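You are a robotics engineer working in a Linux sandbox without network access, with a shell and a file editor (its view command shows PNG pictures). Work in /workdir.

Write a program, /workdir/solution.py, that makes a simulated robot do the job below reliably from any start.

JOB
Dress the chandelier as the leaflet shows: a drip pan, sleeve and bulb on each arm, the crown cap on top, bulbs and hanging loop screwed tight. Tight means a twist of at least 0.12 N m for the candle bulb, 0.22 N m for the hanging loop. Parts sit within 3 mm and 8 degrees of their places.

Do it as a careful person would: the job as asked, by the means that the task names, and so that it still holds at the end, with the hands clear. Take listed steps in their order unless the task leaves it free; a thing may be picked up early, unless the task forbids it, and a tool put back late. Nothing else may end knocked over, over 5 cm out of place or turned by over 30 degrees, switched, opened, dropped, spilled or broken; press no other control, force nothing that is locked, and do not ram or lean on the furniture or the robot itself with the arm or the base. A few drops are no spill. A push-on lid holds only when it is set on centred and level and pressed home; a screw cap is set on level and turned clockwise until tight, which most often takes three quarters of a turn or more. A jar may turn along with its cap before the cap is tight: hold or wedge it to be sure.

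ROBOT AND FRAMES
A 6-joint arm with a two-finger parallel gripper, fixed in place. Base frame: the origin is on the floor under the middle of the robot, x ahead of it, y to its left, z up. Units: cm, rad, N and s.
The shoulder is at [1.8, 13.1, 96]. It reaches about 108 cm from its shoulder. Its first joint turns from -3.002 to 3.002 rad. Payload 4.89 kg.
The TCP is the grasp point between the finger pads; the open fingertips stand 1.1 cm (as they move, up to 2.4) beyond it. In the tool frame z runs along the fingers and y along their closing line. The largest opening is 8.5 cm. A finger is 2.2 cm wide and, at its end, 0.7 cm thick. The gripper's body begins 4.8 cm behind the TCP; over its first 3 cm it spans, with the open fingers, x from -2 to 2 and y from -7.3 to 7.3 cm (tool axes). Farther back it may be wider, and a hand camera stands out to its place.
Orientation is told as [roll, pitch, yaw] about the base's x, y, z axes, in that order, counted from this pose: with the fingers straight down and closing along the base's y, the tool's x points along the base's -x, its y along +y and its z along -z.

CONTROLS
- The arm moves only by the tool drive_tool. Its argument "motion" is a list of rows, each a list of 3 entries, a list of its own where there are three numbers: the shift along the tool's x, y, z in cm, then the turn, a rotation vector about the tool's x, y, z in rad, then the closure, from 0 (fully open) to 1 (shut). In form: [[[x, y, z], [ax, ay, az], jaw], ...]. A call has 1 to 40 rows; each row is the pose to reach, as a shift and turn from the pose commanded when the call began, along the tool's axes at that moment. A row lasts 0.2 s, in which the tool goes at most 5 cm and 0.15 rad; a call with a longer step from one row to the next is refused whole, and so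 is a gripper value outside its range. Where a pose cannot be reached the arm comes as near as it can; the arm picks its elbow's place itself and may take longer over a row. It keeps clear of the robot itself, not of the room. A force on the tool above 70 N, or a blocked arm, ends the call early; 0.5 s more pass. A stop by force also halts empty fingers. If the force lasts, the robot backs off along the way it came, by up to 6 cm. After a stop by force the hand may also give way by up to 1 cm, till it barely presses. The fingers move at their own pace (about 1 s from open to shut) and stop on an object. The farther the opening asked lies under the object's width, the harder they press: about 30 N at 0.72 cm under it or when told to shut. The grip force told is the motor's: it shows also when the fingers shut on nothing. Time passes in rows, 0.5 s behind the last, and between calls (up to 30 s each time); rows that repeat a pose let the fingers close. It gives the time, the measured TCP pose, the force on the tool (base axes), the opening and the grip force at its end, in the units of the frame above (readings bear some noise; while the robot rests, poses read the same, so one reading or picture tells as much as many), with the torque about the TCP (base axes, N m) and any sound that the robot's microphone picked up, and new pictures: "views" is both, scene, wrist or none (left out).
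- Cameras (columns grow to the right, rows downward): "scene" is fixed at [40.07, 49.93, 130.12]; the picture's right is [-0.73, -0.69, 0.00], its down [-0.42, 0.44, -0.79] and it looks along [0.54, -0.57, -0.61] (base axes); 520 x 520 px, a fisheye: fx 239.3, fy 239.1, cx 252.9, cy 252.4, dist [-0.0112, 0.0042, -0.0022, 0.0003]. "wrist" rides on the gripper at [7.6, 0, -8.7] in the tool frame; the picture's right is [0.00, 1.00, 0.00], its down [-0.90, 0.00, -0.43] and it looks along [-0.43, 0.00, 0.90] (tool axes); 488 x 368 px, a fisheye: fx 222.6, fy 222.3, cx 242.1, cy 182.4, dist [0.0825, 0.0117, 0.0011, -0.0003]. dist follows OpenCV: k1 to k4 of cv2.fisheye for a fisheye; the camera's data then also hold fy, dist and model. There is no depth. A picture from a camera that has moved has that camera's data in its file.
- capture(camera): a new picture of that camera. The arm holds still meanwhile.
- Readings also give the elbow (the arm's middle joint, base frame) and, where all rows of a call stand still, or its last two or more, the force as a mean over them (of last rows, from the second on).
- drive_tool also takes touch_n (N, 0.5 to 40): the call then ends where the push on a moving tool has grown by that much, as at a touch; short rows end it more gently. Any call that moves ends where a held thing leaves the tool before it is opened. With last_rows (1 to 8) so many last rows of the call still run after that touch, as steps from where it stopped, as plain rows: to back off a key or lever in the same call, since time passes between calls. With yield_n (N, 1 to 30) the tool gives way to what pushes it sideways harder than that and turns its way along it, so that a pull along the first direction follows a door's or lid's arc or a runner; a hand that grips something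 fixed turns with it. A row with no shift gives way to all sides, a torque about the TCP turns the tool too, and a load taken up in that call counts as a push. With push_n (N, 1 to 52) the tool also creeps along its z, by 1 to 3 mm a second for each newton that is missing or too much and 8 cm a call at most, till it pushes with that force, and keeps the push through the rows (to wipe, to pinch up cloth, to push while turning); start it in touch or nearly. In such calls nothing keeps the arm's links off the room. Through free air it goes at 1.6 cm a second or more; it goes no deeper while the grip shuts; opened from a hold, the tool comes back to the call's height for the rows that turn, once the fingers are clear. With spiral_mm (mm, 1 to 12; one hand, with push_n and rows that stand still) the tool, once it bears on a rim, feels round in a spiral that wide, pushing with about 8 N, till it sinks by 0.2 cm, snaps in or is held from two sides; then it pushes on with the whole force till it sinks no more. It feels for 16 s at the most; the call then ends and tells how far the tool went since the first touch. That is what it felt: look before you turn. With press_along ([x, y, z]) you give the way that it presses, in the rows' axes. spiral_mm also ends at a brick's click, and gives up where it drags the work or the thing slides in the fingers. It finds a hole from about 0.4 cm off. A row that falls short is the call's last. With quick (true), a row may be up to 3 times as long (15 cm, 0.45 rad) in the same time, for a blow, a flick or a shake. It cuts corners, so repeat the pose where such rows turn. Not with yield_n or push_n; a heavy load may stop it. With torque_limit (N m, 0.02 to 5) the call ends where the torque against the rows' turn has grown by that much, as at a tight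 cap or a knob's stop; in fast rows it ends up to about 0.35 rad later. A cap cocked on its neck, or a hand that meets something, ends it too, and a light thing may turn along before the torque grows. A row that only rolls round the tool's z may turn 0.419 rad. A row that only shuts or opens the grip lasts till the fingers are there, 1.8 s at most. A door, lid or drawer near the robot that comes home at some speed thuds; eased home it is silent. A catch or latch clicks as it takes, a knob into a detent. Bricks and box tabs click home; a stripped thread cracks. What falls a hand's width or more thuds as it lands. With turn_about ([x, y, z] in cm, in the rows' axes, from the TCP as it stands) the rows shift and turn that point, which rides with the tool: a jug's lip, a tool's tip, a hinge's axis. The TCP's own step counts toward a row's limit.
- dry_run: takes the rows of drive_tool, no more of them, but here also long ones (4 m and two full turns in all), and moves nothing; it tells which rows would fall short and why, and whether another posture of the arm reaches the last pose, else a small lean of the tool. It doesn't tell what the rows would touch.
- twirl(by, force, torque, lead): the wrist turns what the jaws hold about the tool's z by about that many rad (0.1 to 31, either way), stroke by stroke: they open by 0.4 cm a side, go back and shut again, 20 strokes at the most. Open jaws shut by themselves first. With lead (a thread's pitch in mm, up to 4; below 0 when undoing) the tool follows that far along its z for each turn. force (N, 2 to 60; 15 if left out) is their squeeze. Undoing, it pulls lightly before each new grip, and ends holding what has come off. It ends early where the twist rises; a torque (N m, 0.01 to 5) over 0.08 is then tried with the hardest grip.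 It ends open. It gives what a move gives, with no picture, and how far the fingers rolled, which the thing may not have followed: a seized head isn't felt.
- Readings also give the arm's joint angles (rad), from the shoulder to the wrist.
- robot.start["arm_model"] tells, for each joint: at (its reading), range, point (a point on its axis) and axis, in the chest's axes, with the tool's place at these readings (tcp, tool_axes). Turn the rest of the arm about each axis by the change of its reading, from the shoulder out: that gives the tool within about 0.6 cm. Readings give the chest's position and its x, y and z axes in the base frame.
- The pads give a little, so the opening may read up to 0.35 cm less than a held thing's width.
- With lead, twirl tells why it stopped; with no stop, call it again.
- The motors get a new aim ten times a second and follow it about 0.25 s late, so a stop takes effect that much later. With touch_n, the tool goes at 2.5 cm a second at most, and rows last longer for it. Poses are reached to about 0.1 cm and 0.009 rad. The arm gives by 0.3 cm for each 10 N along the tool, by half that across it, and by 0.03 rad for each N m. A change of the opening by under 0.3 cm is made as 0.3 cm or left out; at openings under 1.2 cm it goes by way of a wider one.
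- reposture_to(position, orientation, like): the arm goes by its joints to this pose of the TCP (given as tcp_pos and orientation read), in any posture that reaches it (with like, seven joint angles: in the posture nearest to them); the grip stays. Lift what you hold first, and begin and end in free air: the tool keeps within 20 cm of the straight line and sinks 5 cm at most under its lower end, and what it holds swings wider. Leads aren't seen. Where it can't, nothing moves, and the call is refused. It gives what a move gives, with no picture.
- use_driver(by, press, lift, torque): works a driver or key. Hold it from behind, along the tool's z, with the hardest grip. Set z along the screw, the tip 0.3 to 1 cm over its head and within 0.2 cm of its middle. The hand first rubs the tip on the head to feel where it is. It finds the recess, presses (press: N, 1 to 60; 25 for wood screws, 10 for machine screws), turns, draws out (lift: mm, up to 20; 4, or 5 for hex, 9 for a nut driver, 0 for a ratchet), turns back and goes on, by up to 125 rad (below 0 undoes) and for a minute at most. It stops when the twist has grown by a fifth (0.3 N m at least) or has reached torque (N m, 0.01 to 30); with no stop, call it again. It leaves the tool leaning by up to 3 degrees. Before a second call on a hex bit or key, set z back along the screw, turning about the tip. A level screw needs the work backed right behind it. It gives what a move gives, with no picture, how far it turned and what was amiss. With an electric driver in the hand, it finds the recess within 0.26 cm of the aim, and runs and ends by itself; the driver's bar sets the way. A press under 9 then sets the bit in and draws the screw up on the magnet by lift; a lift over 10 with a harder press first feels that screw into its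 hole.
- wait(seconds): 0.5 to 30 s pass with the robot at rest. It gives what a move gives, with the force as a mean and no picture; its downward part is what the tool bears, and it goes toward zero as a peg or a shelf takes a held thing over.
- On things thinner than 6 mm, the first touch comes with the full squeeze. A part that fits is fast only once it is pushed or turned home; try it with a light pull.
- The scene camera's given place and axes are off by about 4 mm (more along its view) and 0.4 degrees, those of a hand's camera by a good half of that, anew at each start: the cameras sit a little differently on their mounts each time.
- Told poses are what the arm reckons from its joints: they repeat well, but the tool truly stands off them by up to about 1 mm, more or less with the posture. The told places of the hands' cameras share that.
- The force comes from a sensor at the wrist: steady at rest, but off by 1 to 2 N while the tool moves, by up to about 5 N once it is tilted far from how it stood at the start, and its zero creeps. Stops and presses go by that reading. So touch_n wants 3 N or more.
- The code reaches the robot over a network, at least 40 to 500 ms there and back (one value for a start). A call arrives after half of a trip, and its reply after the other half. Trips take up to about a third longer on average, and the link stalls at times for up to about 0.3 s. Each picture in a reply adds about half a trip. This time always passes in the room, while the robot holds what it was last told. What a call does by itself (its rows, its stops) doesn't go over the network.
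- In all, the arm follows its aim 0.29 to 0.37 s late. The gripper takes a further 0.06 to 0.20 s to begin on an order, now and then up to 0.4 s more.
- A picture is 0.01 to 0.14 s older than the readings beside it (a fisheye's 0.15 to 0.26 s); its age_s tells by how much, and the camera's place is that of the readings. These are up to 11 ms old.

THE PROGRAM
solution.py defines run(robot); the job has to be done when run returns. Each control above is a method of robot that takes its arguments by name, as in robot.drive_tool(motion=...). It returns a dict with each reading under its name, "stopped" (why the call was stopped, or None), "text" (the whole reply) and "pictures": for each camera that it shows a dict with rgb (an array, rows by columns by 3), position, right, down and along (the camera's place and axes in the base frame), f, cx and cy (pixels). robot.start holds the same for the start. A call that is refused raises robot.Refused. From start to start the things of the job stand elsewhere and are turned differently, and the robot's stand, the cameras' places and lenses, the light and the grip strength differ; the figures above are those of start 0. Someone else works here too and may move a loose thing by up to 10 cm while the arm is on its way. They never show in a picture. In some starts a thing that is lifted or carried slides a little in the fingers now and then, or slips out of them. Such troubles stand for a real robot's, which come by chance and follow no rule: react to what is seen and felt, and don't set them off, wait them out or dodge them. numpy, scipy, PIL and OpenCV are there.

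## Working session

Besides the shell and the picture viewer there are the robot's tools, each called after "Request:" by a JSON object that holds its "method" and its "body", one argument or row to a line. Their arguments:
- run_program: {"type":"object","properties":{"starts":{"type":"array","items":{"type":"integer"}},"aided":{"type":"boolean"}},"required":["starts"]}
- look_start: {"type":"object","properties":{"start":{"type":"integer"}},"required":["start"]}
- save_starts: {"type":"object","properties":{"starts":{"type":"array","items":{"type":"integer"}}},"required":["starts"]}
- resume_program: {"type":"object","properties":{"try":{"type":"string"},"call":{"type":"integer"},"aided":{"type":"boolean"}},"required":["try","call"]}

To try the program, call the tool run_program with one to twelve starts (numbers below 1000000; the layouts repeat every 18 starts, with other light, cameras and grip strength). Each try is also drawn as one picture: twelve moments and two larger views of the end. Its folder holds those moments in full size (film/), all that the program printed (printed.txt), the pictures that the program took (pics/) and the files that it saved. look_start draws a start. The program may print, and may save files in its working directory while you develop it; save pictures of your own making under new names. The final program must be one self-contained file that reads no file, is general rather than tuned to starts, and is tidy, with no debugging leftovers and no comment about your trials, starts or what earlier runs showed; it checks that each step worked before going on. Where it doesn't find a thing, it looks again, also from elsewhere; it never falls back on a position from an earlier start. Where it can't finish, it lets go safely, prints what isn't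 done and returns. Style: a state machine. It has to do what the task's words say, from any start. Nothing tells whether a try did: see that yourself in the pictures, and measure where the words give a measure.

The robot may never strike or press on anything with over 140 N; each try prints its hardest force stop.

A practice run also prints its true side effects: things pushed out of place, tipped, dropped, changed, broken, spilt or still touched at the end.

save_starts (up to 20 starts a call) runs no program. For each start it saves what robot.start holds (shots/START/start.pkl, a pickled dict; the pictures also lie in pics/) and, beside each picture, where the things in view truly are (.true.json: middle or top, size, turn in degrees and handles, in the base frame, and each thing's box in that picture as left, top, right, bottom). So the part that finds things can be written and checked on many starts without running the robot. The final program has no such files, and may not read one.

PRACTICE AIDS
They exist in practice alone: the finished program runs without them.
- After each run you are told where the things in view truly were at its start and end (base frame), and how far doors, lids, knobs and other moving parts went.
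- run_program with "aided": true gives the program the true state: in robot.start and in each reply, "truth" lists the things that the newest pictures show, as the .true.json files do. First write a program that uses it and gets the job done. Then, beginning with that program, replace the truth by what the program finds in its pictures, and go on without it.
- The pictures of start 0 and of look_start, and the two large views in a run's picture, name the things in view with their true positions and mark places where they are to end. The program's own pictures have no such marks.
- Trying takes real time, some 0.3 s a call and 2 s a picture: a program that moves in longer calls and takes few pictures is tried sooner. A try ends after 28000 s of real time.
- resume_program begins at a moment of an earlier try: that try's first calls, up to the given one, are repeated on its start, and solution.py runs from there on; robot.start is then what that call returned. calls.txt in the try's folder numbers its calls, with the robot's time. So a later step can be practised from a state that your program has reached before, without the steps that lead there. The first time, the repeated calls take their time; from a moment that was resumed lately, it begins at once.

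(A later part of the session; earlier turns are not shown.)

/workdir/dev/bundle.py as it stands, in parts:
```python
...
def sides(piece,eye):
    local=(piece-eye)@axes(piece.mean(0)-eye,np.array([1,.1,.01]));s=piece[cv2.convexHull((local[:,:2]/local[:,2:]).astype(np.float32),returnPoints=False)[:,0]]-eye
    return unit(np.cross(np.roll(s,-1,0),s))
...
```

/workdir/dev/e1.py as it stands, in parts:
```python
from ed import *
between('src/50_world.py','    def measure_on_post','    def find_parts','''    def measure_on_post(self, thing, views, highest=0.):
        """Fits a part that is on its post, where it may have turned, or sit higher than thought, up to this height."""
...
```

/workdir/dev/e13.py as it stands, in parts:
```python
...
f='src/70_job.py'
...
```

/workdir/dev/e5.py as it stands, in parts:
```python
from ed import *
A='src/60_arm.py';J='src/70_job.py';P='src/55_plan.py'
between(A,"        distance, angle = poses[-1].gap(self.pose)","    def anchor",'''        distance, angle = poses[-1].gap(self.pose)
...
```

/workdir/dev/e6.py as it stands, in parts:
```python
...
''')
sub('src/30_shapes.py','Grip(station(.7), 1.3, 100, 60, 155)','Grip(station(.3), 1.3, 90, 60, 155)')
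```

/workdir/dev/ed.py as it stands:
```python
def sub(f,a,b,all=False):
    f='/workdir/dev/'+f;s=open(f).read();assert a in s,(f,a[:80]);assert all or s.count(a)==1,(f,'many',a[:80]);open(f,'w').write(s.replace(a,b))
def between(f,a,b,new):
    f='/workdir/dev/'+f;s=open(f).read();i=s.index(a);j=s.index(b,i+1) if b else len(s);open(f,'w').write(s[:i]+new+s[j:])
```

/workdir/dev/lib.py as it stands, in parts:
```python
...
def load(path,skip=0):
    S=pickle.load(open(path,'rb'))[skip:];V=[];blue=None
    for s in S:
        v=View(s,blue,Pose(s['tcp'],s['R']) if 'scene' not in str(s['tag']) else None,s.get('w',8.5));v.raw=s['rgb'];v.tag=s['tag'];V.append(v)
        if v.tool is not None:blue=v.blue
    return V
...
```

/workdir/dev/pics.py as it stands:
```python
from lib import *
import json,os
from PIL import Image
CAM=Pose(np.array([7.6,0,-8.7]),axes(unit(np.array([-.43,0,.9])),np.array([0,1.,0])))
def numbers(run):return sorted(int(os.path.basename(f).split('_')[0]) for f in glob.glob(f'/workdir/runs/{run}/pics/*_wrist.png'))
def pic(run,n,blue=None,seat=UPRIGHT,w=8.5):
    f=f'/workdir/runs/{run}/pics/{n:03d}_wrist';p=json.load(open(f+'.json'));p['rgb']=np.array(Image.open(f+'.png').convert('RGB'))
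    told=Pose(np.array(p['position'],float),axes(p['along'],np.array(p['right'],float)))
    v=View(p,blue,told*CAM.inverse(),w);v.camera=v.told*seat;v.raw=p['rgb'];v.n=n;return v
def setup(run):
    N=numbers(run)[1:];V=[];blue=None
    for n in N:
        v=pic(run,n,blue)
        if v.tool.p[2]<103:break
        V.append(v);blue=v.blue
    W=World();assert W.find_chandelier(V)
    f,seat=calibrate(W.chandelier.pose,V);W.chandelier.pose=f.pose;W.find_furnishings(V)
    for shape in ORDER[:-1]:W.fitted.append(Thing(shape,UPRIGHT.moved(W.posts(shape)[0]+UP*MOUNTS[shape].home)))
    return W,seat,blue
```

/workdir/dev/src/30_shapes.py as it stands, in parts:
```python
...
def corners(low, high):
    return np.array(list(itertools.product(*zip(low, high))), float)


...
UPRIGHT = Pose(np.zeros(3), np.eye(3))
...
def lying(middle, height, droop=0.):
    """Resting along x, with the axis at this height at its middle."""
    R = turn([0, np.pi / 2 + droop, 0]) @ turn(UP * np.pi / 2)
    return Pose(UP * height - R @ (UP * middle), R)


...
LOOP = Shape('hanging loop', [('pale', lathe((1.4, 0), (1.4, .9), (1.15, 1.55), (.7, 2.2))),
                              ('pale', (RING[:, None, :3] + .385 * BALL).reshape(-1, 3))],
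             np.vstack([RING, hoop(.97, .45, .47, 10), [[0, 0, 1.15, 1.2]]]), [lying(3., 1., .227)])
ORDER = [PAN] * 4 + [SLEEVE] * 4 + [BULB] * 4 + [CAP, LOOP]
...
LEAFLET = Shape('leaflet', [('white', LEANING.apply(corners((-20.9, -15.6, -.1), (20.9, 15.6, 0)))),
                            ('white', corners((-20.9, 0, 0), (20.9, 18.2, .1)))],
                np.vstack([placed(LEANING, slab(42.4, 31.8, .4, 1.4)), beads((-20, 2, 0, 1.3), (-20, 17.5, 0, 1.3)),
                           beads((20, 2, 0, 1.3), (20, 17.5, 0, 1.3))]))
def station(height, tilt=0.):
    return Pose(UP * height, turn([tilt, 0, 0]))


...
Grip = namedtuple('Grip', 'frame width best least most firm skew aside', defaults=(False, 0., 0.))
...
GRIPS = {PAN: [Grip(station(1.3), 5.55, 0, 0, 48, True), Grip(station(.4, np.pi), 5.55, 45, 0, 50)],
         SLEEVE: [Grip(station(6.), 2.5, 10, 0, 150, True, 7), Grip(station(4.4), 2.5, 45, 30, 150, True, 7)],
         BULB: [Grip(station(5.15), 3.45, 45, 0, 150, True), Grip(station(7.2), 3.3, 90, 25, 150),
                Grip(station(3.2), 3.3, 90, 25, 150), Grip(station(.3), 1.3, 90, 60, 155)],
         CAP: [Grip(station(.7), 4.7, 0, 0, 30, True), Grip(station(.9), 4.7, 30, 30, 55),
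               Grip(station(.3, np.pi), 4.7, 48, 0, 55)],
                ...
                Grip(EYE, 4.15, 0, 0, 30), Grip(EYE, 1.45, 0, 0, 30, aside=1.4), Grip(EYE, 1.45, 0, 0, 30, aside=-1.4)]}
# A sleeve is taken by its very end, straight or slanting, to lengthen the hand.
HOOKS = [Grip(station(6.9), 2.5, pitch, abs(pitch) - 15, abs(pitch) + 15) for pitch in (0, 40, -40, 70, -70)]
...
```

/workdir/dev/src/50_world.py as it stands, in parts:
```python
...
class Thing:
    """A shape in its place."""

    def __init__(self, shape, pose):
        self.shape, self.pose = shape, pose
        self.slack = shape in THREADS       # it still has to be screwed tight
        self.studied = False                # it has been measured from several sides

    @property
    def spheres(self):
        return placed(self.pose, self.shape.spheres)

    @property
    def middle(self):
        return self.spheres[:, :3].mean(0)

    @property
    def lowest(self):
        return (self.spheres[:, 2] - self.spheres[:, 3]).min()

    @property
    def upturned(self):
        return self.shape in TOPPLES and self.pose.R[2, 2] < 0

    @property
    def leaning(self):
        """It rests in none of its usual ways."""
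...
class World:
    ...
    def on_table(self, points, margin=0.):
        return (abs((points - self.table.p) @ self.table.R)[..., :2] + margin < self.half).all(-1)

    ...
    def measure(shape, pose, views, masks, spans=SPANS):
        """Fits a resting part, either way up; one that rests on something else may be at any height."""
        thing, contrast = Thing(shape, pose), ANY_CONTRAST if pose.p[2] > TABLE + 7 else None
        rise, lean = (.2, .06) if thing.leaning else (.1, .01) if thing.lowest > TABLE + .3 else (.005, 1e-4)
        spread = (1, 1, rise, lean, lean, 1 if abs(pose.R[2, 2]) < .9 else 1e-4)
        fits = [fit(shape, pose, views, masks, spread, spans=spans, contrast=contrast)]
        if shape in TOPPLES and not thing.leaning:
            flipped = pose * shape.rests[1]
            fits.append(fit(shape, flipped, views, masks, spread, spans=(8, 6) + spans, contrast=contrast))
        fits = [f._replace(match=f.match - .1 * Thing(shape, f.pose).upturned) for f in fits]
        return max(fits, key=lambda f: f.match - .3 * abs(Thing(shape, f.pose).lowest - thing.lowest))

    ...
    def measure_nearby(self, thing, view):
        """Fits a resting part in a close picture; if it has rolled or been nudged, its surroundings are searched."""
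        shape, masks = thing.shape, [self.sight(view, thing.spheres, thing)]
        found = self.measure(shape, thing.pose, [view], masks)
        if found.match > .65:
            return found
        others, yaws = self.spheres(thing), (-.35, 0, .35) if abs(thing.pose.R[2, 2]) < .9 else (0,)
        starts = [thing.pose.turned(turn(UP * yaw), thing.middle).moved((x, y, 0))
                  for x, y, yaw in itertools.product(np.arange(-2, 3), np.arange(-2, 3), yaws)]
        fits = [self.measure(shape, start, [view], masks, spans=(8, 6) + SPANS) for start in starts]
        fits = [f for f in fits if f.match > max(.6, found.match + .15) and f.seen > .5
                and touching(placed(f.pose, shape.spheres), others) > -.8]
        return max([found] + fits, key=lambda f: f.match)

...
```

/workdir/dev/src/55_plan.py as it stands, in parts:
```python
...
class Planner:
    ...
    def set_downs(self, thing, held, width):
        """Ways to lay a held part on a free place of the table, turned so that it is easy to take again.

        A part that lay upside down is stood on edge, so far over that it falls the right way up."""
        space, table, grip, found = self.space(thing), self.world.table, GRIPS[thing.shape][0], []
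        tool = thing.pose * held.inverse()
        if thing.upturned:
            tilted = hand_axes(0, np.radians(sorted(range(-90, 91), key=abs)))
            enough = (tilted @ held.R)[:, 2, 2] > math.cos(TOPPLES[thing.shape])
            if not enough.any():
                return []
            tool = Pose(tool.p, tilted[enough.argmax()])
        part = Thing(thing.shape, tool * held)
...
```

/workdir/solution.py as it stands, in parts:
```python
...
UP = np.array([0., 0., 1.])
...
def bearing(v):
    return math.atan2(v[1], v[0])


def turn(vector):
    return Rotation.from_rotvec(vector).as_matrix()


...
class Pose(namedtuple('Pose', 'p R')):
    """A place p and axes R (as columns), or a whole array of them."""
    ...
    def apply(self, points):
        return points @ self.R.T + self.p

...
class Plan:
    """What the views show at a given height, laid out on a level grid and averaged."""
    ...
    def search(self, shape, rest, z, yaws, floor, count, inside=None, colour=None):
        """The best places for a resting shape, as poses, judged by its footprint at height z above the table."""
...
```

Request:
{"method": "run_program", "body": {
  "starts": [108,109,110,111,112,113,114,115,121],
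  "aided": false
}}

```text
start 108: the program ran to its end; ended at 2730 s after 859 calls; force stops 0; side effects: none; picture: runs/035_start108/film.png
truly, at the start (base frame, cm): drip pan middle [74.1, 38.4, 74.8], turned 22.0 degrees; candle sleeve middle [65.7, 52.6, 77.5], turned 155.0 degrees; drip pan middle [61.1, 44.3, 74.8], turned 63.0 degrees; candle sleeve middle [64.7, 33.7, 77.5], turned 41.0 degrees; drip pan middle [72.0, 17.9, 74.8], turned -120.0 degrees; candle sleeve middle [59.8, 7.2, 77.5], turned 122.0 degrees; drip pan middle [50.2, 2.8, 74.8], turned -33.0 degrees; candle sleeve middle [79.3, 46.2, 77.5], turned 66.0 degrees; crown cap middle [57.9, -41.5, 74.7], turned -30.0 degrees; candle bulb middle [82.3, -11.0, 75.7], turned 140.0 degrees; candle bulb middle [51.7, -18.1, 75.7], turned 154.0 degrees; candle bulb middle [77.1, -8.8, 75.7], turned 31.0 degrees; candle bulb middle [87.5, 2.5, 75.7], turned 97.0 degrees; hanging loop middle [73.5, -39.2, 75.0], turned -5.0 degrees; bulb block middle [67.7, -20.2, 75.3], turned -96.0 degrees
truly, at the end (base frame, cm): drip pan middle [81.4, -4.9, 83.6], turned 48.0 degrees; candle sleeve middle [61.6, -5.0, 86.7], turned -3.0 degrees; drip pan middle [81.4, 14.9, 83.6], turned 81.0 degrees; candle sleeve middle [81.4, -4.9, 86.7], turned -135.0 degrees; drip pan middle [61.5, 15.0, 83.6], turned -116.0 degrees; candle sleeve middle [61.7, 15.0, 86.7], turned -17.0 degrees; drip pan middle [61.6, -4.9, 83.6], turned -37.0 degrees; crown cap middle [71.6, 5.0, 98.0], turned 135.0 degrees; candle bulb middle [61.6, -4.9, 93.7], turned -95.0 degrees; candle bulb middle [81.4, 14.9, 93.7], turned -84.0 degrees; candle bulb middle [81.4, -4.9, 93.7], turned -173.0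 degrees; candle bulb middle [61.6, 14.9, 93.7], turned -62.0 degrees; hanging loop middle [71.5, 5.0, 101.7], turned 89.0 degrees; bulb block middle [67.7, -20.1, 75.3], turned -97.0 degrees
grip: stopped in row 13: the held thing left the tool; the commanded pose is now the measured one
carry: stopped in row 7: the held thing left the tool; the commanded pose is now the measured one

start 109: the program ran to its end; ended at 2658 s after 727 calls; force stops 0; side effects: none; picture: runs/035_start109/film.png
truly, at the start (base frame, cm): drip pan middle [89.8, -12.5, 74.8], turned -174.0 degrees; candle sleeve middle [88.2, -4.1, 77.5], turned -40.0 degrees; drip pan middle [63.7, -14.8, 74.8], turned -127.0 degrees; candle sleeve middle [64.4, -0.5, 77.5], turned -115.0 degrees; drip pan middle [78.8, 1.1, 74.8], turned -28.0 degrees; candle sleeve middle [66.3, -22.7, 77.5], turned -162.0 degrees; drip pan middle [39.2, -58.2, 74.8], turned 102.0 degrees; candle sleeve middle [50.2, -18.1, 77.5], turned 10.0 degrees; crown cap middle [58.9, -70.2, 74.7], turned -17.0 degrees; candle bulb middle [52.8, -24.8, 75.7], turned 120.0 degrees; candle bulb middle [66.2, -43.4, 75.7], turned -1.0 degrees; candle bulb middle [43.8, -66.3, 75.7], turned -160.0 degrees; candle bulb middle [23.0, -45.2, 75.7], turned 162.0 degrees; hanging loop middle [49.5, -40.1, 75.0], turned 146.0 degrees
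truly, at the end (base frame, cm): drip pan middle [61.1, -18.9, 83.6], turned -177.0 degrees; candle sleeve middle [75.2, -32.8, 86.7], turned 133.0 degrees; drip pan middle [47.1, -33.0, 83.6], turned 11.0 degrees; candle sleeve middle [61.1, -47.0, 86.7], turned 88.0 degrees; drip pan middle [61.1, -46.9, 83.6], turned -28.0 degrees; candle sleeve middle [61.2, -18.9, 86.7], turned 11.0 degrees; drip pan middle [75.2, -32.9, 83.6], turned 110.0 degrees; candle sleeve middle [47.2, -33.0, 86.7], turned -148.0 degrees; crown cap middle [61.1, -32.8, 98.0], turned 148.0 degrees; candle bulb middle [61.2, -46.9, 93.7], turned -108.0 degrees; candle bulb middle [47.2, -32.9, 93.7], turned -80.0 degrees; candle bulb middle [75.2, -32.9, 93.7], turned 94.0 degrees; candle bulb middle [61.2, -18.9, 93.7], turned 111.0 degrees; hanging loop middle [61.2, -32.9, 101.7], turned 74.0 degrees

start 110: the program ran to its end; ended at 2650 s after 783 calls; force stops 0; side effects: none; picture: runs/035_start110/film.png
truly, at the start (base frame, cm): drip pan middle [79.5, 15.4, 74.8], turned -10.0 degrees; candle sleeve middle [69.4, -5.3, 77.5], turned -115.0 degrees; drip pan middle [71.9, -14.0, 74.8], turned -77.0 degrees; candle sleeve middle [85.1, -19.7, 77.5], turned 162.0 degrees; drip pan middle [95.8, 4.2, 74.8], turned -98.0 degrees; candle sleeve middle [93.3, 12.1, 77.5], turned 30.0 degrees; drip pan middle [23.0, -33.8, 74.8], turned 136.0 degrees; candle sleeve middle [58.3, -7.3, 77.5], turned -37.0 degrees; crown cap middle [36.0, -44.2, 74.7], turned 5.0 degrees; candle bulb middle [57.6, -32.0, 75.7], turned -32.0 degrees; candle bulb middle [75.0, -27.6, 75.7], turned 37.0 degrees; candle bulb middle [28.5, -40.1, 75.7], turned -86.0 degrees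; candle bulb middle [66.7, -29.2, 75.7], turned 144.0 degrees; hanging loop middle [52.8, -57.5, 75.0], turned -22.0 degrees
truly, at the end (base frame, cm): drip pan middle [47.1, -18.7, 83.6], turned -13.0 degrees; candle sleeve middle [61.2, -32.7, 86.7], turned 86.0 degrees; drip pan middle [61.1, -4.8, 83.6], turned -63.0 degrees; candle sleeve middle [61.2, -4.7, 86.7], turned -28.0 degrees; drip pan middle [61.1, -32.8, 83.6], turned -94.0 degrees; candle sleeve middle [75.1, -18.7, 86.7], turned -158.0 degrees; drip pan middle [75.2, -18.7, 83.6], turned 135.0 degrees; candle sleeve middle [47.1, -18.8, 86.7], turned 3.0 degrees; crown cap middle [61.1, -18.7, 98.0], turned 175.0 degrees; candle bulb middle [75.2, -18.7, 93.7], turned -84.0 degrees; candle bulb middle [61.2, -4.7, 93.7], turned 88.0 degrees; candle bulb middle [47.2, -18.7, 93.7], turned -98.0 degrees; candle bulb middle [61.2, -32.7, 93.7], turned -51.0 degrees; hanging loop middle [61.2, -18.7, 101.7], turned 45.0 degrees
approach: the candle bulb is no longer where it was

start 111: the program ran to its end; ended at 2545 s after 765 calls; force stops 0; side effects: none; picture: runs/035_start111/film.png
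truly, at the start (base frame, cm): drip pan middle [71.4, 65.3, 74.8], turned 129.0 degrees; candle sleeve middle [57.0, 38.5, 75.1], turned 131.0 degrees; drip pan middle [82.0, 53.6, 74.8], turned -129.0 degrees; candle sleeve middle [51.7, 42.0, 77.5], turned 160.0 degrees; drip pan middle [61.0, 58.5, 74.8], turned -149.0 degrees; candle sleeve middle [55.0, 68.0, 77.5], turned 79.0 degrees; drip pan middle [60.9, -16.8, 74.8], turned 18.0 degrees; candle sleeve middle [81.6, 43.5, 78.7], turned 172.0 degrees; crown cap middle [68.8, 16.2, 74.7], turned -115.0 degrees; candle bulb middle [80.2, 23.0, 75.7], turned -53.0 degrees; candle bulb middle [89.4, 21.2, 75.7], turned -177.0 degrees; candle bulb middle [60.9, -6.0, 75.7], turned 50.0 degrees; candle bulb middle [55.3, 10.1, 75.7], turned -26.0 degrees; hanging loop middle [90.7, 6.1, 75.0], turned 157.0 degrees; bulb block middle [69.0, 1.5, 75.3], turned -90.0 degrees
truly, at the end (base frame, cm): drip pan middle [81.3, 15.2, 83.6], turned -33.0 degrees; candle sleeve middle [61.6, 15.1, 86.7], turned 103.0 degrees; drip pan middle [61.6, 34.9, 83.6], turned -95.0 degrees; candle sleeve middle [61.5, 34.9, 86.7], turned 6.0 degrees; drip pan middle [61.5, 15.1, 83.6], turned -153.0 degrees; candle sleeve middle [81.3, 34.9, 86.7], turned -78.0 degrees; drip pan middle [81.4, 35.0, 83.6], turned 14.0 degrees; candle sleeve middle [81.3, 15.1, 86.7], turned -22.0 degrees; crown cap middle [71.4, 25.0, 98.0], turned 55.0 degrees; candle bulb middle [61.6, 34.9, 93.7], turned 106.0 degrees; candle bulb middle [81.4, 34.9, 93.7], turned -106.0 degrees; candle bulb middle [81.4, 15.1, 93.7], turned -155.0 degrees; candle bulb middle [61.6, 15.1, 93.7], turned -58.0 degrees; hanging loop middle [71.5, 25.0,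 101.7], turned 95.0 degrees; bulb block middle [69.0, 1.5, 75.3], turned -90.0 degrees
approach: the drip pan is no longer where it was

start 112: the program ran to its end; ended at 6234 s after 1817 calls; force stops 0; side effects: none; picture: runs/035_start112/film.png
truly, at the start (base frame, cm): drip pan middle [90.7, -14.5, 74.8], turned -131.0 degrees; candle sleeve middle [69.9, -37.8, 77.5], turned -82.0 degrees; drip pan middle [87.0, 5.7, 74.8], turned 175.0 degrees; candle sleeve middle [78.2, -6.1, 77.5], turned 166.0 degrees; drip pan middle [50.5, -25.5, 74.8], turned 61.0 degrees; candle sleeve middle [63.6, -1.9, 77.5], turned -62.0 degrees; drip pan middle [24.9, -60.5, 74.8], turned -14.0 degrees; candle sleeve middle [65.9, -21.1, 77.5], turned 122.0 degrees; crown cap middle [60.2, -61.6, 74.7], turned -130.0 degrees; candle bulb middle [36.5, -27.4, 75.7], turned 73.0 degrees; candle bulb middle [39.7, -58.6, 75.7], turned -112.0 degrees; candle bulb middle [45.5, -18.2, 75.7], turned -121.0 degrees; candle bulb middle [42.2, -36.7, 75.7], turned -13.0 degrees; hanging loop middle [54.5, -42.5, 75.0], turned -138.0 degrees
truly, at the end (base frame, cm): drip pan middle [61.1, -18.9, 83.6], turned -118.0 degrees; candle sleeve middle [61.2, -18.9, 86.7], turned 85.0 degrees; drip pan middle [47.2, -32.9, 83.6], turned 172.0 degrees; candle sleeve middle [75.2, -33.0, 86.7], turned -45.0 degrees; drip pan middle [61.2, -46.9, 83.6], turned 62.0 degrees; candle sleeve middle [61.1, -46.9, 86.7], turned 112.0 degrees; drip pan middle [75.2, -32.9, 83.6], turned -15.0 degrees; candle sleeve middle [47.2, -32.8, 86.7], turned -42.0 degrees; crown cap middle [61.2, -32.9, 98.0], turned 35.0 degrees; candle bulb middle [61.2, -18.9, 93.7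], turned 124.0 degrees; candle bulb middle [75.2, -32.9, 93.7], turned -102.0 degrees; candle bulb middle [61.2, -46.9, 93.7], turned -95.0 degrees; candle bulb middle [47.2, -32.9, 93.7], turned -84.0 degrees; hanging loop middle [33.5, -65.5, 77.0], turned 77.0 degrees
grip: stopped in row 14: the held thing left the tool; the commanded pose is now the measured one
approach: the hanging loop is no longer where it was
choose: no hanging loop is within reach
choose: no hanging loop is within reach
choose: no hanging loop is within reach
choose: no hanging loop is within reach
choose: no hanging loop is within reach
choose: no hanging loop is within reach
choose: no hanging loop is within reach
choose: no hanging loop is within reach
choose: no hanging loop is within reach
choose: no hanging loop is within reach
Not done: a hanging loop is not on.

start 113: the program ran to its end; ended at 2443 s after 720 calls; force stops 0; side effects: none; picture: runs/035_start113/film.png
truly, at the start (base frame, cm): drip pan middle [34.1, 14.7, 74.8], turned 159.0 degrees; candle sleeve middle [70.5, 14.4, 77.5], turned -76.0 degrees; drip pan middle [45.6, 28.1, 74.8], turned -52.0 degrees; candle sleeve middle [73.6, 6.8, 75.1], turned -59.0 degrees; drip pan middle [48.6, -3.0, 74.8], turned 100.0 degrees; candle sleeve middle [60.1, -12.6, 77.5], turned -51.0 degrees; drip pan middle [61.2, -21.4, 74.8], turned 49.0 degrees; candle sleeve middle [63.7, 6.9, 77.5], turned 139.0 degrees; crown cap middle [82.3, 5.0, 74.7], turned 45.0 degrees; candle bulb middle [77.3, -8.7, 75.7], turned 111.0 degrees; candle bulb middle [96.9, -24.3, 75.7], turned -38.0 degrees; candle bulb middle [95.0, -36.3, 75.7], turned 154.0 degrees; candle bulb middle [61.2, 3.7, 75.7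], turned 101.0 degrees; hanging loop middle [81.5, -28.6, 75.0], turned -15.0 degrees
truly, at the end (base frame, cm): drip pan middle [54.2, -2.4, 83.6], turned 26.0 degrees; candle sleeve middle [54.2, -2.5, 86.7], turned 126.0 degrees; drip pan middle [82.2, -2.5, 83.6], turned -52.0 degrees; candle sleeve middle [82.3, -2.4, 86.7], turned 57.0 degrees; drip pan middle [68.3, 11.5, 83.6], turned -93.0 degrees; candle sleeve middle [68.3, 11.6, 86.7], turned 159.0 degrees; drip pan middle [68.3, -16.5, 83.6], turned 49.0 degrees; candle sleeve middle [68.2, -16.4, 86.7], turned 137.0 degrees; crown cap middle [68.2, -2.5, 98.0], turned -145.0 degrees; candle bulb middle [54.2, -2.5, 93.7], turned -90.0 degrees; candle bulb middle [68.2, -16.5, 93.7], turned 163.0 degrees

start 114: the program ran to its end; ended at 2392 s after 704 calls; force stops 0; side effects: none; picture: runs/035_start114/film.png
truly, at the start (base frame, cm): drip pan middle [85.2, -21.0, 74.8], turned 108.0 degrees; candle sleeve middle [75.0, -37.1, 77.5], turned -13.0 degrees; drip pan middle [97.9, -24.0, 74.8], turned 130.0 degrees; candle sleeve middle [81.7, -29.4, 77.5], turned 49.0 degrees; drip pan middle [57.0, -39.6, 74.8], turned -92.0 degrees; candle sleeve middle [86.2, -32.5, 77.5], turned 37.0 degrees; drip pan middle [39.2, -70.4, 74.8], turned 20.0 degrees; candle sleeve middle [80.3, -8.9, 77.5], turned -105.0 degrees; crown cap middle [59.4, -58.4, 74.7], turned -132.0 degrees; candle bulb middle [34.9, -60.4, 75.7], turned -158.0 degrees; candle bulb middle [45.0, -75.9, 75.7], turned -167.0 degrees; candle bulb middle [44.2, -41.2, 75.7], turned 128.0 degrees; candle bulb middle [51.7, -83.1, 75.7], turned -122.0 degrees; hanging loop middle [69.6, -62.5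, 75.0], turned -91.0 degrees
truly, at the end (base frame, cm): drip pan middle [78.7, -50.5, 83.6], turned 174.0 degrees; candle sleeve middle [78.7, -50.5, 86.7], turned -11.0 degrees; drip pan middle [64.7, -64.6, 83.6], turned 131.0 degrees; candle sleeve middle [64.7, -64.6, 86.7], turned -45.0 degrees; drip pan middle [50.7, -50.5, 83.6], turned -93.0 degrees; candle sleeve middle [50.6, -50.5, 86.7], turned -127.0 degrees; drip pan middle [64.7, -36.6, 83.6], turned 22.0 degrees; candle sleeve middle [64.7, -36.5, 86.7], turned 65.0 degrees; crown cap middle [64.7, -50.6, 98.0], turned 37.0 degrees; candle bulb middle [50.7, -50.6, 93.7], turned -105.0 degrees; candle bulb middle [64.7, -36.6, 93.7], turned 115.0 degrees; candle bulb middle [78.7, -50.6, 93.7], turned 127.0 degrees; candle bulb middle [64.7, -64.6, 93.7], turned 126.0 degrees; hanging loop middle [64.7, -50.6, 101.7], turned 74.0 degrees

start 115: the program ran to its end; ended at 2610 s after 768 calls; force stops 0; side effects: none; picture: runs/035_start115/film.png
truly, at the start (base frame, cm): drip pan middle [85.1, -2.3, 74.8], turned -46.0 degrees; candle sleeve middle [74.1, -11.2, 77.5], turned 57.0 degrees; drip pan middle [67.4, -25.8, 74.8], turned 57.0 degrees; candle sleeve middle [46.2, -34.3, 77.5], turned -63.0 degrees; drip pan middle [91.4, -25.4, 74.8], turned 118.0 degrees; candle sleeve middle [60.8, -54.5, 77.5], turned -146.0 degrees; drip pan middle [68.3, -72.5, 74.8], turned 129.0 degrees; candle sleeve middle [75.7, -56.2, 77.5], turned 65.0 degrees; crown cap middle [71.6, -60.1, 74.7], turned -45.0 degrees; candle bulb middle [32.5, -67.0, 75.7], turned 176.0 degrees; candle bulb middle [26.1, -63.0, 75.7], turned -168.0 degrees; candle bulb middle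 [75.0, -48.3, 75.7], turned 9.0 degrees; candle bulb middle [82.2, -49.8, 75.7], turned 12.0 degrees; hanging loop middle [45.9, -81.5, 75.0], turned -162.0 degrees
truly, at the end (base frame, cm): drip pan middle [64.7, -57.5, 83.6], turned -48.0 degrees; candle sleeve middle [50.8, -43.5, 86.7], turned -104.0 degrees; drip pan middle [50.8, -43.5, 83.6], turned -134.0 degrees; candle sleeve middle [64.7, -57.6, 86.7], turned 102.0 degrees; drip pan middle [64.8, -29.5, 83.6], turned 124.0 degrees; candle sleeve middle [64.8, -29.6, 86.7], turned 24.0 degrees; drip pan middle [78.6, -43.6, 83.6], turned 127.0 degrees; candle sleeve middle [78.7, -43.5, 86.7], turned -132.0 degrees; crown cap middle [64.7, -43.6, 98.0], turned 126.0 degrees; candle bulb middle [50.7, -43.5, 93.7], turned -87.0 degrees; candle bulb middle [78.7, -43.5, 93.7], turned 168.0 degrees; candle bulb middle [64.7, -29.5, 93.7], turned -40.0 degrees; candle bulb middle [64.7, -57.5, 93.7], turned 25.0 degrees; hanging loop middle [64.7, -43.5, 101.7], turned 153.0 degrees
approach: the candle bulb is no longer where it was
grip: stopped in row 13: the held thing left the tool; the commanded pose is now the measured one

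start 121: the program ran to its end; ended at 2416 s after 709 calls; force stops 0; side effects: none; picture: runs/035_start121/film.png
truly, at the start (base frame, cm): drip pan middle [61.4, 44.5, 74.8], turned 41.0 degrees; candle sleeve middle [64.9, 22.2, 77.5], turned -18.0 degrees; drip pan middle [82.8, 41.3, 74.8], turned 151.0 degrees; candle sleeve middle [81.9, 11.6, 77.5], turned -167.0 degrees; drip pan middle [75.1, 49.9, 74.8], turned 95.0 degrees; candle sleeve middle [58.6, 33.8, 77.5], turned 71.0 degrees; drip pan middle [80.6, -39.5, 74.8], turned 158.0 degrees; candle sleeve middle [66.7, 13.8, 77.5], turned -77.0 degrees; crown cap middle [79.8, -13.8, 74.7], turned 124.0 degrees; candle bulb middle [63.3, -11.4, 75.7], turned 120.0 degrees; candle bulb middle [69.3, -41.1, 75.7], turned -156.0 degrees; candle bulb middle [98.0, -35.8, 75.7], turned 128.0 degrees; candle bulb middle [64.7, 0.1, 75.7], turned 157.0 degrees; hanging loop middle [90.6, -5.5, 75.0], turned 50.0 degrees
truly, at the end (base frame, cm): drip pan middle [66.6, 9.9, 83.6], turned 39.0 degrees; candle sleeve middle [66.6, 9.9, 86.7], turned 150.0 degrees; drip pan middle [86.4, -9.9, 83.6], turned 180.0 degrees; candle sleeve middle [66.6, -9.9, 86.7], turned 3.0 degrees; drip pan middle [66.6, -9.9, 83.6], turned 96.0 degrees; candle sleeve middle [86.5, 10.0, 86.7], turned -119.0 degrees; drip pan middle [86.4, 9.9, 83.6], turned -172.0 degrees; candle sleeve middle [86.5, -9.8, 86.7], turned 94.0 degrees; crown cap middle [76.6, 0.0, 98.0], turned -63.0 degrees; candle bulb middle [86.4, 9.9, 93.7], turned -99.0 degrees; candle bulb middle [66.6, 9.9, 93.7], turned -81.0 degrees; candle bulb middle [86.4, -9.9, 93.7], turned 76.0 degrees; candle bulb middle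 [66.6, -9.9, 93.7], turned 122.0 degrees; hanging loop middle [76.5, 0.0, 101.7], turned 61.0 degrees
```

View /workdir/runs/035_start112/film.png

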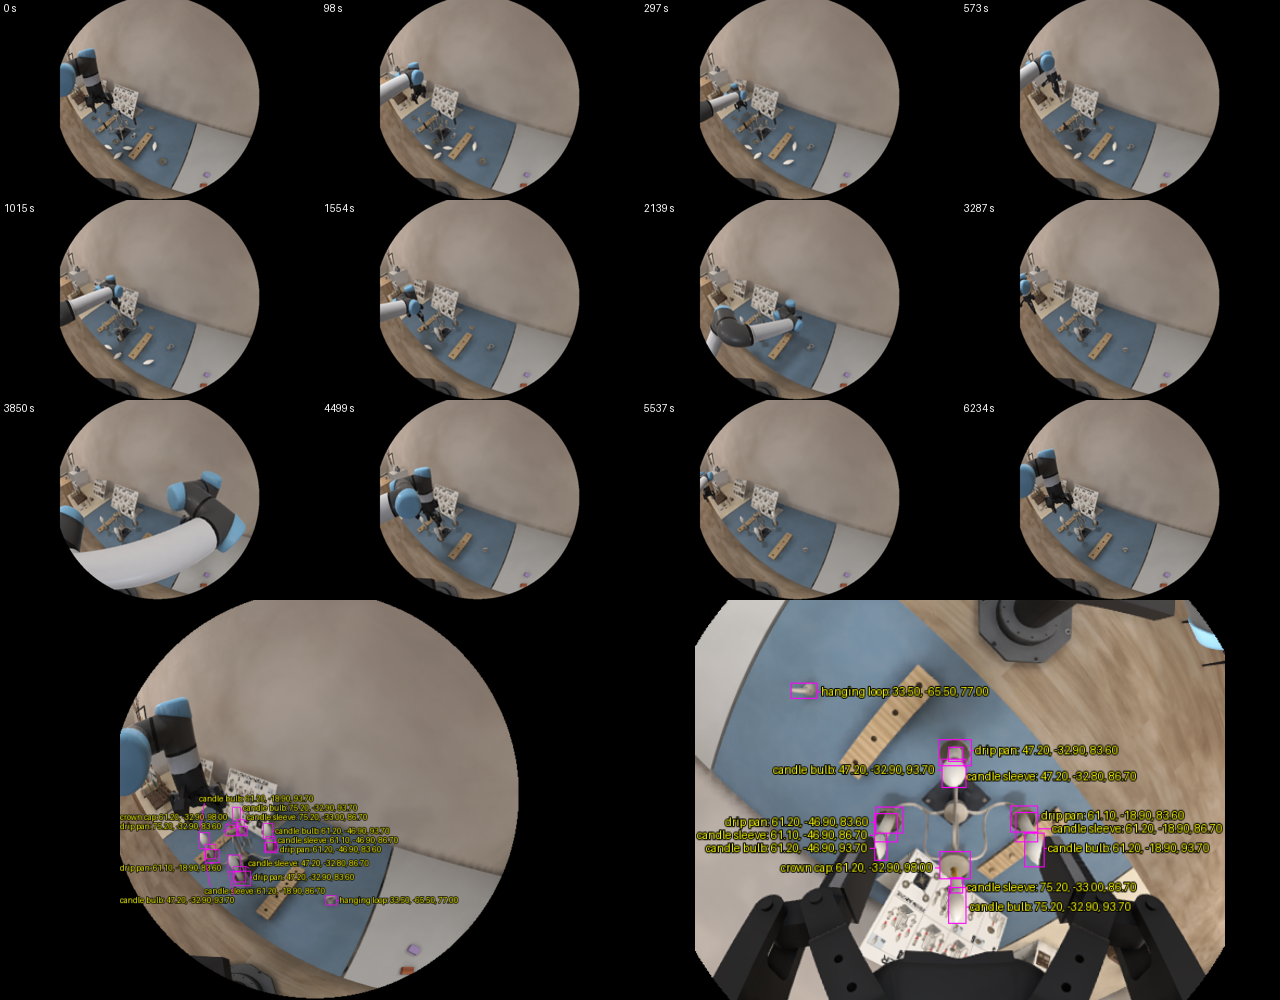

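```bash
cd /workdir/dev; cat > q5.py <<'E'
from pics import *
def best(run,p,lo=0,hi=9999,maxd=30):
    out=[]
    for n in numbers(run):
        if not lo<=n<=hi:continue
        c=json.load(open(f'/workdir/runs/{run}/pics/{n:03d}_wrist.json'))
        d=np.array(p)-c['position'];z=d@c['along'];ang=math.acos(z/np.linalg.norm(d))
        if ang<.65 and np.linalg.norm(d)<maxd:out.append((n,round(float(np.linalg.norm(d))),round(ang,2)))
    return out
if __name__=='__main__':
    print(best('035_start112',(54.5,-42.5,75),maxd=25))
    print(best('035_start112',(33.5,-65.5,76),maxd=38))
    print(numbers('035_start112')[:150])
    print(best('035_start108',(81.4,14.9,86.7)),numbers('035_start113')[-8:])
E
python3 q5.py
```

```text
[(59, 17, 0.04), (61, 13, 0.22), (80, 23, 0.64)]
[(75, 21, 0.32), (94, 30, 0.48), (97, 19, 0.54), (282, 20, 0.52), (681, 18, 0.23), (683, 12, 0.14), (801, 18, 0.24)]
[0, 3, 6, 9, 12, 14, 17, 19, 22, 24, 27, 31, 34, 40, 44, 47, 50, 53, 59, 61, 75, 80, 83, 94, 97, 100, 107, 115, 120, 122, 128, 136, 141, 143, 151, 159, 163, 166, 172, 180, 186, 188, 193, 201, 206, 208, 217, 219, 226, 232, 234, 243, 251, 257, 259, 268, 277, 282, 284, 293, 299, 306, 308, 360, 365, 367, 373, 380, 387, 389, 452, 459, 461, 470, 477, 486, 488, 552, 558, 560, 568, 574, 581, 583, 656, 660, 663, 669, 676, 681, 683, 689, 691, 694, 696, 698, 700, 702, 705, 707, 709, 711, 713, 715, 717, 719, 721, 723, 726, 728, 730, 733, 735, 737, 739, 742, 745, 747, 749, 751, 755, 757, 760, 762, 765, 768, 770, 772, 774, 776, 780, 782, 784, 786, 788, 791, 793, 795, 797, 801, 804, 806, 808, 810, 812, 814, 816, 819, 821, 824]
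[(171, 17, 0.23), (179, 15, 0.06), (185, 23, 0.55), (194, 29, 0.41), (259, 21, 0.34), (266, 19, 0.05), (351, 19, 0.47), (358, 19, 0.05), (360, 19, 0.04), (425, 24, 0.13), (829, 30, 0.57), (924, 28, 0.63)] [652, 657, 659, 667, 674, 682, 684, 782]
```

```bash
cd /workdir/dev && cat > sheet.py <<'E'
import cv2, numpy as np, sys
def sheet(items,out='/tmp/a.png',cols=4):
    ims=[]
    for run,n in items:
        im=cv2.imread(f'/workdir/runs/{run}/pics/{n:03d}_wrist.png')
        cv2.putText(im,f'{run[9:]}:{n}',(180,360),0,0.8,(0,255,255),2)
        ims.append(im)
    while len(ims)%cols: ims.append(np.zeros_like(ims[0]))
    cv2.imwrite(out,np.vstack([np.hstack(ims[i:i+cols]) for i in range(0,len(ims),cols)]))
if __name__=='__main__':sheet(eval(sys.argv[1]),*sys.argv[2:3])
E
python3 sheet.py "[('035_start112',n) for n in (59,61,75,97,681,683,689,801)]+[('035_start108',266),('035_start108',924),('035_start113',652),('035_start113',782)]"; sed -n 56,80p ../runs/035_start112/calls.txt | tr '\n' ';'; echo; sed -n 610,640p ../runs/035_start112/calls.txt | tr '\n' ';'
```

```text
56 183.4 s drive_tool;57 190.7 s drive_tool;58 197.8 s drive_tool;59 198.2 s capture;60 204.3 s drive_tool;61 204.8 s capture;62 206.7 s drive_tool;63 209.0 s drive_tool;64 213.4 s drive_tool;65 220.5 s drive_tool;66 224.4 s drive_tool;67 228.1 s drive_tool;68 230.2 s drive_tool;69 234.0 s drive_tool;70 234.4 s capture;71 237.1 s drive_tool;72 243.1 s drive_tool;73 243.5 s capture;74 248.2 s drive_tool;75 248.6 s capture;76 251.0 s drive_tool;77 254.9 s drive_tool;78 263.9 s drive_tool;79 267.9 s drive_tool;80 270.4 s drive_tool;
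610 2172.9 s drive_tool;611 2176.3 s drive_tool;612 2176.7 s capture;613 2179.4 s drive_tool;614 2182.9 s drive_tool;615 2191.7 s drive_tool;616 2196.2 s drive_tool;617 2196.6 s capture;618 2201.4 s drive_tool;619 2201.8 s capture;620 2204.2 s drive_tool;621 2208.0 s drive_tool;622 2210.1 s drive_tool;623 2212.3 s drive_tool;624 2216.5 s drive_tool;625 2217.0 s capture;626 2220.0 s drive_tool;627 2220.6 s capture;628 2229.6 s drive_tool;629 2231.2 s drive_tool;630 2231.7 s capture;631 2235.5 s drive_tool;632 2236.0 s capture;633 2239.8 s drive_tool;634 2240.2 s capture;635 2244.0 s drive_tool;636 2244.4 s capture;637 2248.3 s drive_tool;638 2248.9 s capture;639 2258.1 s drive_tool;640 2258.5 s capture;
```

View /tmp/a.png

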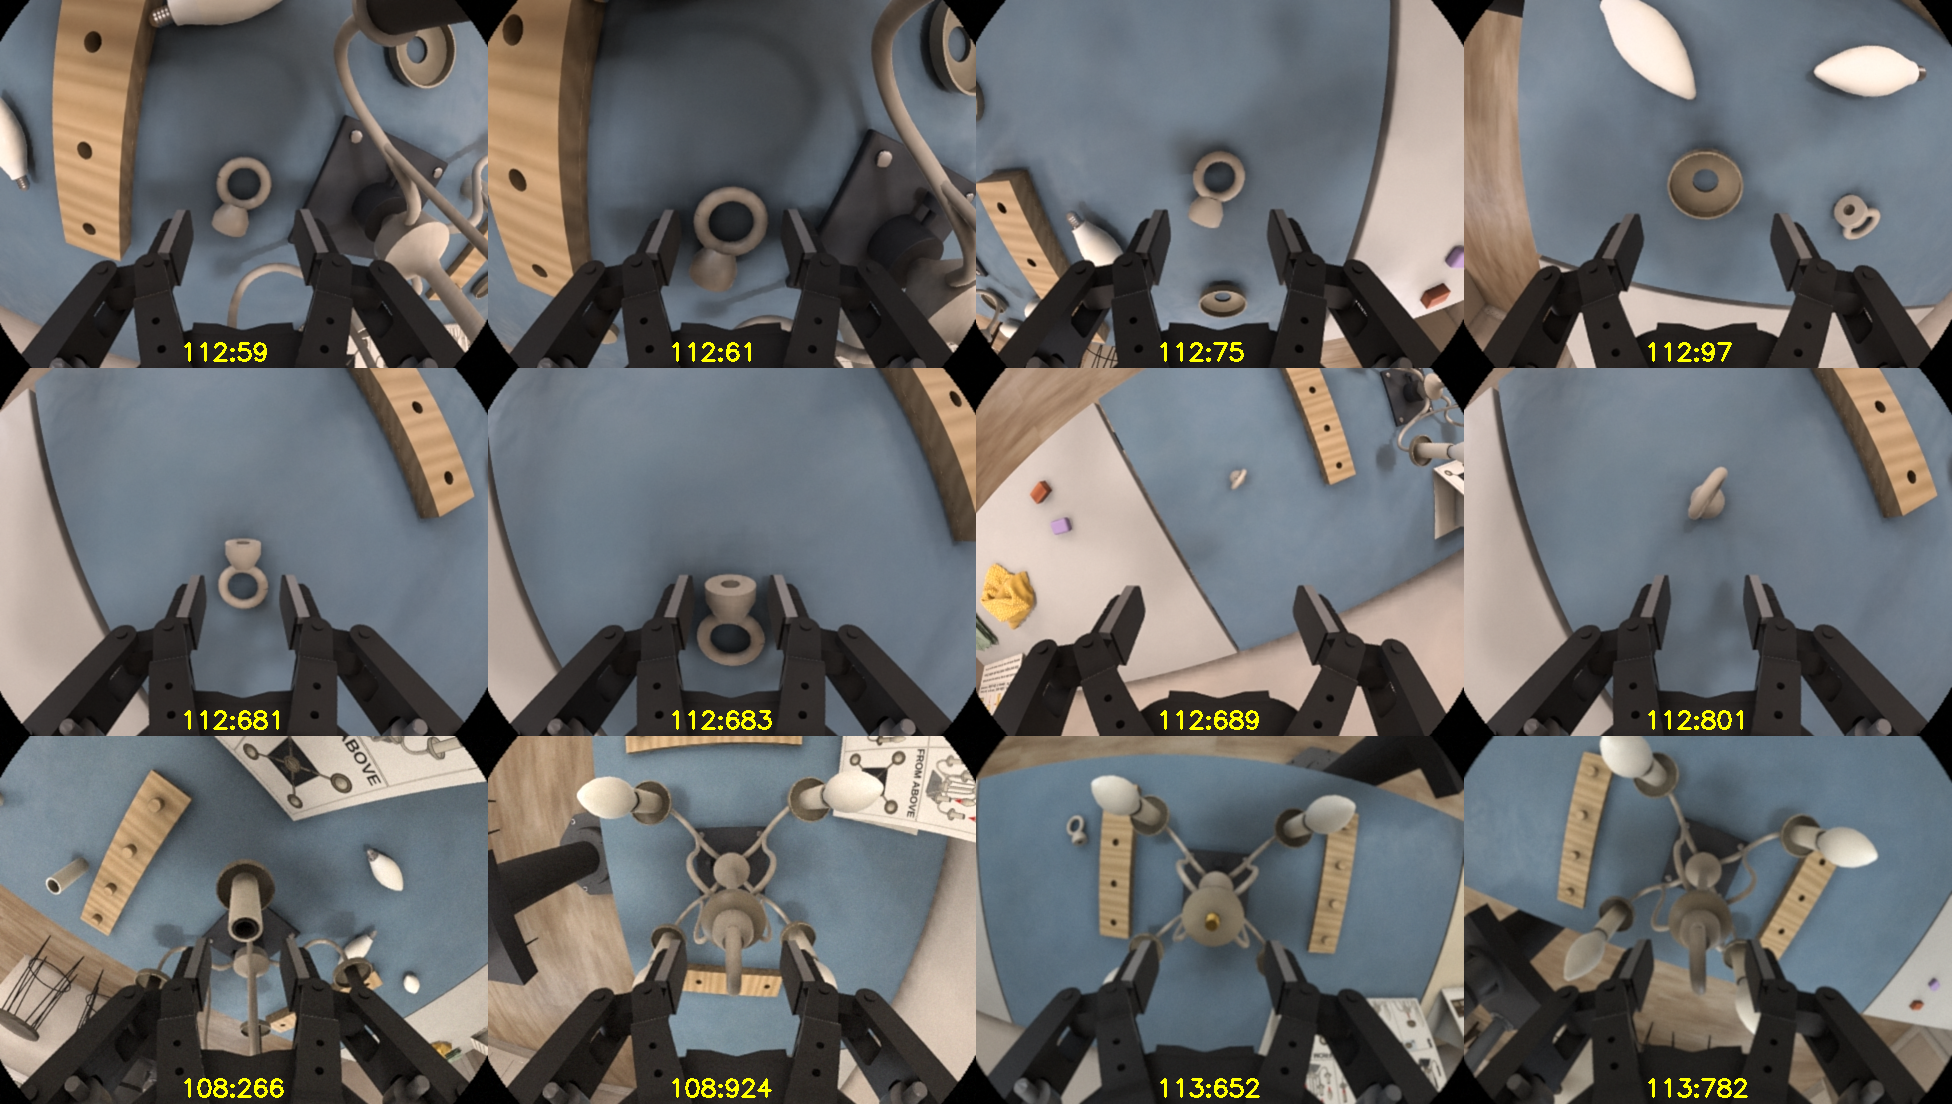

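```bash
cd /workdir/dev && cp -r src src_035 && cp ../solution.py solution_035.py && grep -n "GRIPS\|rests" src/*.py | cut -c1-170 && cat > e4.py <<'E'
from ed import *
S,W,P='src/30_shapes.py','src/50_world.py','src/55_plan.py'
sub(S,"[lying(3., 1., .227)])","[lying(3., 1., .227), UPRIGHT])")
sub(S,"# A sleeve is taken by its very end","""# A loop that stands on its nut is taken from above, with its ring between the fingers.
STRADDLES = [Grip(station(.7), 2.6, 15, 0, 45, True)]
# A sleeve is taken by its very end""")
sub(W,'''    @property
    def leaning(self):''','''    @property
    def symmetric(self):
        """It looks the same from all sides."""
        return abs(self.pose.R[2, 2]) > .9 and self.shape is not LOOP

    @property
    def grips(self):
        return STRADDLES if self.shape is LOOP and self.pose.R[2, 2] > .9 else GRIPS[self.shape]

    @property
    def leaning(self):''')
sub(W,"1 if abs(pose.R[2, 2]) < .9 else 1e-4)","1e-4 if thing.symmetric else 1)")
sub(W,"(-.35, 0, .35) if abs(thing.pose.R[2, 2]) < .9 else (0,)","(0,) if thing.symmetric else (-.35, 0, .35)")
sub(P,"GRIPS[thing.shape]","thing.grips",all=True)
E
python3 e4.py && cat > q6.py <<'E'
from pics import *
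run='035_start112';W,seat,blue=setup(run)
pickle.dump((tuple(W.chandelier.pose),tuple(seat),blue),open('/tmp/w112.pkl','wb'))
N=[n for n in numbers(run) if 689<=n<=797];V=[pic(run,n,blue,seat) for n in N];print(len(V))
for VV in (V[:12],V[:34],V):
    masks=W.masks(VV,[W.chandelier]+W.fitted+[t for t in W.furnishings if t.shape is LEAFLET])
    reach=W.table.apply(corners((*-W.half,0),(*W.half,0)));plan=Plan(VV,masks,reach.min(0)-3,reach.max(0)+3,.3)
    print('views',len(VV))
    for z,turns in ((.7,1),(1.5,8),(2.6,8),(3.9,8),(5,8)):
        for floor in (.5,.4,.3,.25,.2,.15,.1):
            P=plan.search(LOOP,UPRIGHT,z,np.arange(turns)*np.pi/turns,floor,50,lambda p:W.on_table(p,-1))
            hit=[(i,p) for i,p in enumerate(P) if np.linalg.norm(p.p[:2]-(33.5,-65.5))<2]
            if hit:
                i,p=hit[0];f=W.measure(LOOP,p,VV,masks);print(z,'floor',floor,'rank',i,'of',len(P),p.p,round(math.degrees(bearing(p.R[:,0]))),'->',f.pose.p,round(math.degrees(bearing(f.pose.R[:,0]))),f'{f.match:.2f} {f.seen:.1f}');break
    print([(y,round(float(W.measure(LOOP,Pose(np.array([33.6,-65.3,74]),turn(UP*math.radians(y))),VV,masks).match),2)) for y in range(0,180,15)])
E
python3 q6.py
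```

```text
src/30_shapes.py:46:    rests: list = field(default_factory=list)
src/30_shapes.py:123:GRIPS = {PAN: [Grip(station(1.3), 5.55, 0, 0, 48, True), Grip(station(.4, np.pi), 5.55, 45, 0, 50)],
src/40_view.py:11:ON_TABLE = (1., 1., .005, 1e-4, 1e-4, 1.)   # how a thing that rests on the table may be off, as for fit
src/50_world.py:29:        """It rests in none of its usual ways."""
src/50_world.py:30:        tilts = np.arccos(np.clip([pose.R[2, 2] for pose in [self.pose, UPRIGHT] + self.shape.rests], -1, 1))
src/50_world.py:86:        """Notes that a part now rests on the post over this point, turned about like these axes."""
src/50_world.py:148:        """Fits a resting part, either way up; one that rests on something else may be at any height."""
src/50_world.py:154:            flipped = pose * shape.rests[1]
src/50_world.py:165:        middle, sides = Thing(shape, pose).middle, [pose] + [pose * shape.rests[-1]] * (shape in TOPPLES)
src/50_world.py:211:            for pose in plan.search(shape, shape.rests[rest], z, yaws, floor, count, lambda p: self.on_table(p, -1)):
src/55_plan.py:53:            # A part may brush what it already rests against.
src/55_plan.py:259:        space, table, grip, found = self.space(thing), self.world.table, GRIPS[thing.shape][0], []
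src/55_plan.py:294:        grips = grips or [grip for grip in GRIPS[thing.shape] if grip.firm or aside]
src/55_plan.py:341:            if any(pick.cost < 4.5 for pick in Planner(self.kinematics, world).picks(moved, GRIPS[thing.shape], 0)):
src/70_job.py:440:        """Lowers what is still held until it rests on something, and takes the hand clear of the work."""
48
views 12
0.7 floor 0.5 rank 0 of 2 [ 33.542 -65.648  74.   ] 0 -> [ 33.629 -65.648  74.   ] 7 0.47 7.6
1.5 floor 0.5 rank 0 of 2 [ 33.542 -65.348  74.   ] 135 -> [ 33.633 -65.604  74.   ] 77 0.91 7.5
2.6 floor 0.5 rank 0 of 2 [ 33.842 -65.348  74.   ] 68 -> [ 33.634 -65.604  74.   ] 77 0.91 7.5
3.9 floor 0.5 rank 0 of 1 [ 33.842 -65.648  74.   ] 68 -> [ 33.634 -65.605  74.   ] 77 0.91 7.5
5 floor 0.5 rank 0 of 4 [ 33.542 -65.648  74.   ] 68 -> [ 33.633 -65.605  74.   ] 77 0.91 7.5
[(0, 0.47), (15, 0.91), (30, 0.91), (45, 0.91), (60, 0.91), (75, 0.91), (90, 0.91), (105, 0.91), (120, 0.91), (135, 0.91), (150, 0.49), (165, 0.46)]
views 34
0.7 floor 0.5 rank 0 of 2 [ 33.542 -65.648  74.   ] 0 -> [ 33.618 -65.652  74.001] 64 0.72 16.6
1.5 floor 0.5 rank 0 of 3 [ 33.542 -65.348  74.   ] 135 -> [ 33.622 -65.607  74.   ] 77 0.91 16.5
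2.6 floor 0.5 rank 0 of 2 [ 33.842 -65.348  74.   ] 68 -> [ 33.622 -65.607  74.   ] 77 0.91 16.5
3.9 floor 0.5 rank 0 of 1 [ 33.842 -65.648  74.   ] 68 -> [ 33.622 -65.607  74.   ] 77 0.91 16.5
5 floor 0.5 rank 0 of 3 [ 33.542 -65.648  74.   ] 68 -> [ 33.622 -65.607  74.   ] 77 0.91 16.5
[(0, 0.82), (15, 0.91), (30, 0.91), (45, 0.91), (60, 0.91), (75, 0.91), (90, 0.91), (105, 0.91), (120, 0.91), (135, 0.91), (150, 0.56), (165, 0.47)]
views 48
0.7 floor 0.5 rank 0 of 3 [ 33.542 -65.648  74.   ] 0 -> [ 33.631 -65.654  74.001] 33 0.53 23.2
1.5 floor 0.5 rank 0 of 3 [ 33.542 -65.348  74.   ] 135 -> [ 33.619 -65.602  74.001] 77 0.92 23.3
2.6 floor 0.5 rank 0 of 3 [ 33.842 -65.348  74.   ] 68 -> [ 33.619 -65.603  74.001] 77 0.92 23.3
3.9 floor 0.5 rank 0 of 2 [ 33.842 -65.648  74.   ] 68 -> [ 33.619 -65.603  74.001] 77 0.92 23.3
5 floor 0.5 rank 0 of 3 [ 33.542 -65.648  74.   ] 68 -> [ 33.619 -65.603  74.001] 77 0.92 23.3
[(0, 0.54), (15, 0.92), (30, 0.92), (45, 0.92), (60, 0.92), (75, 0.92), (90, 0.92), (105, 0.92), (120, 0.92), (135, 0.92), (150, 0.54), (165, 0.46)]
```

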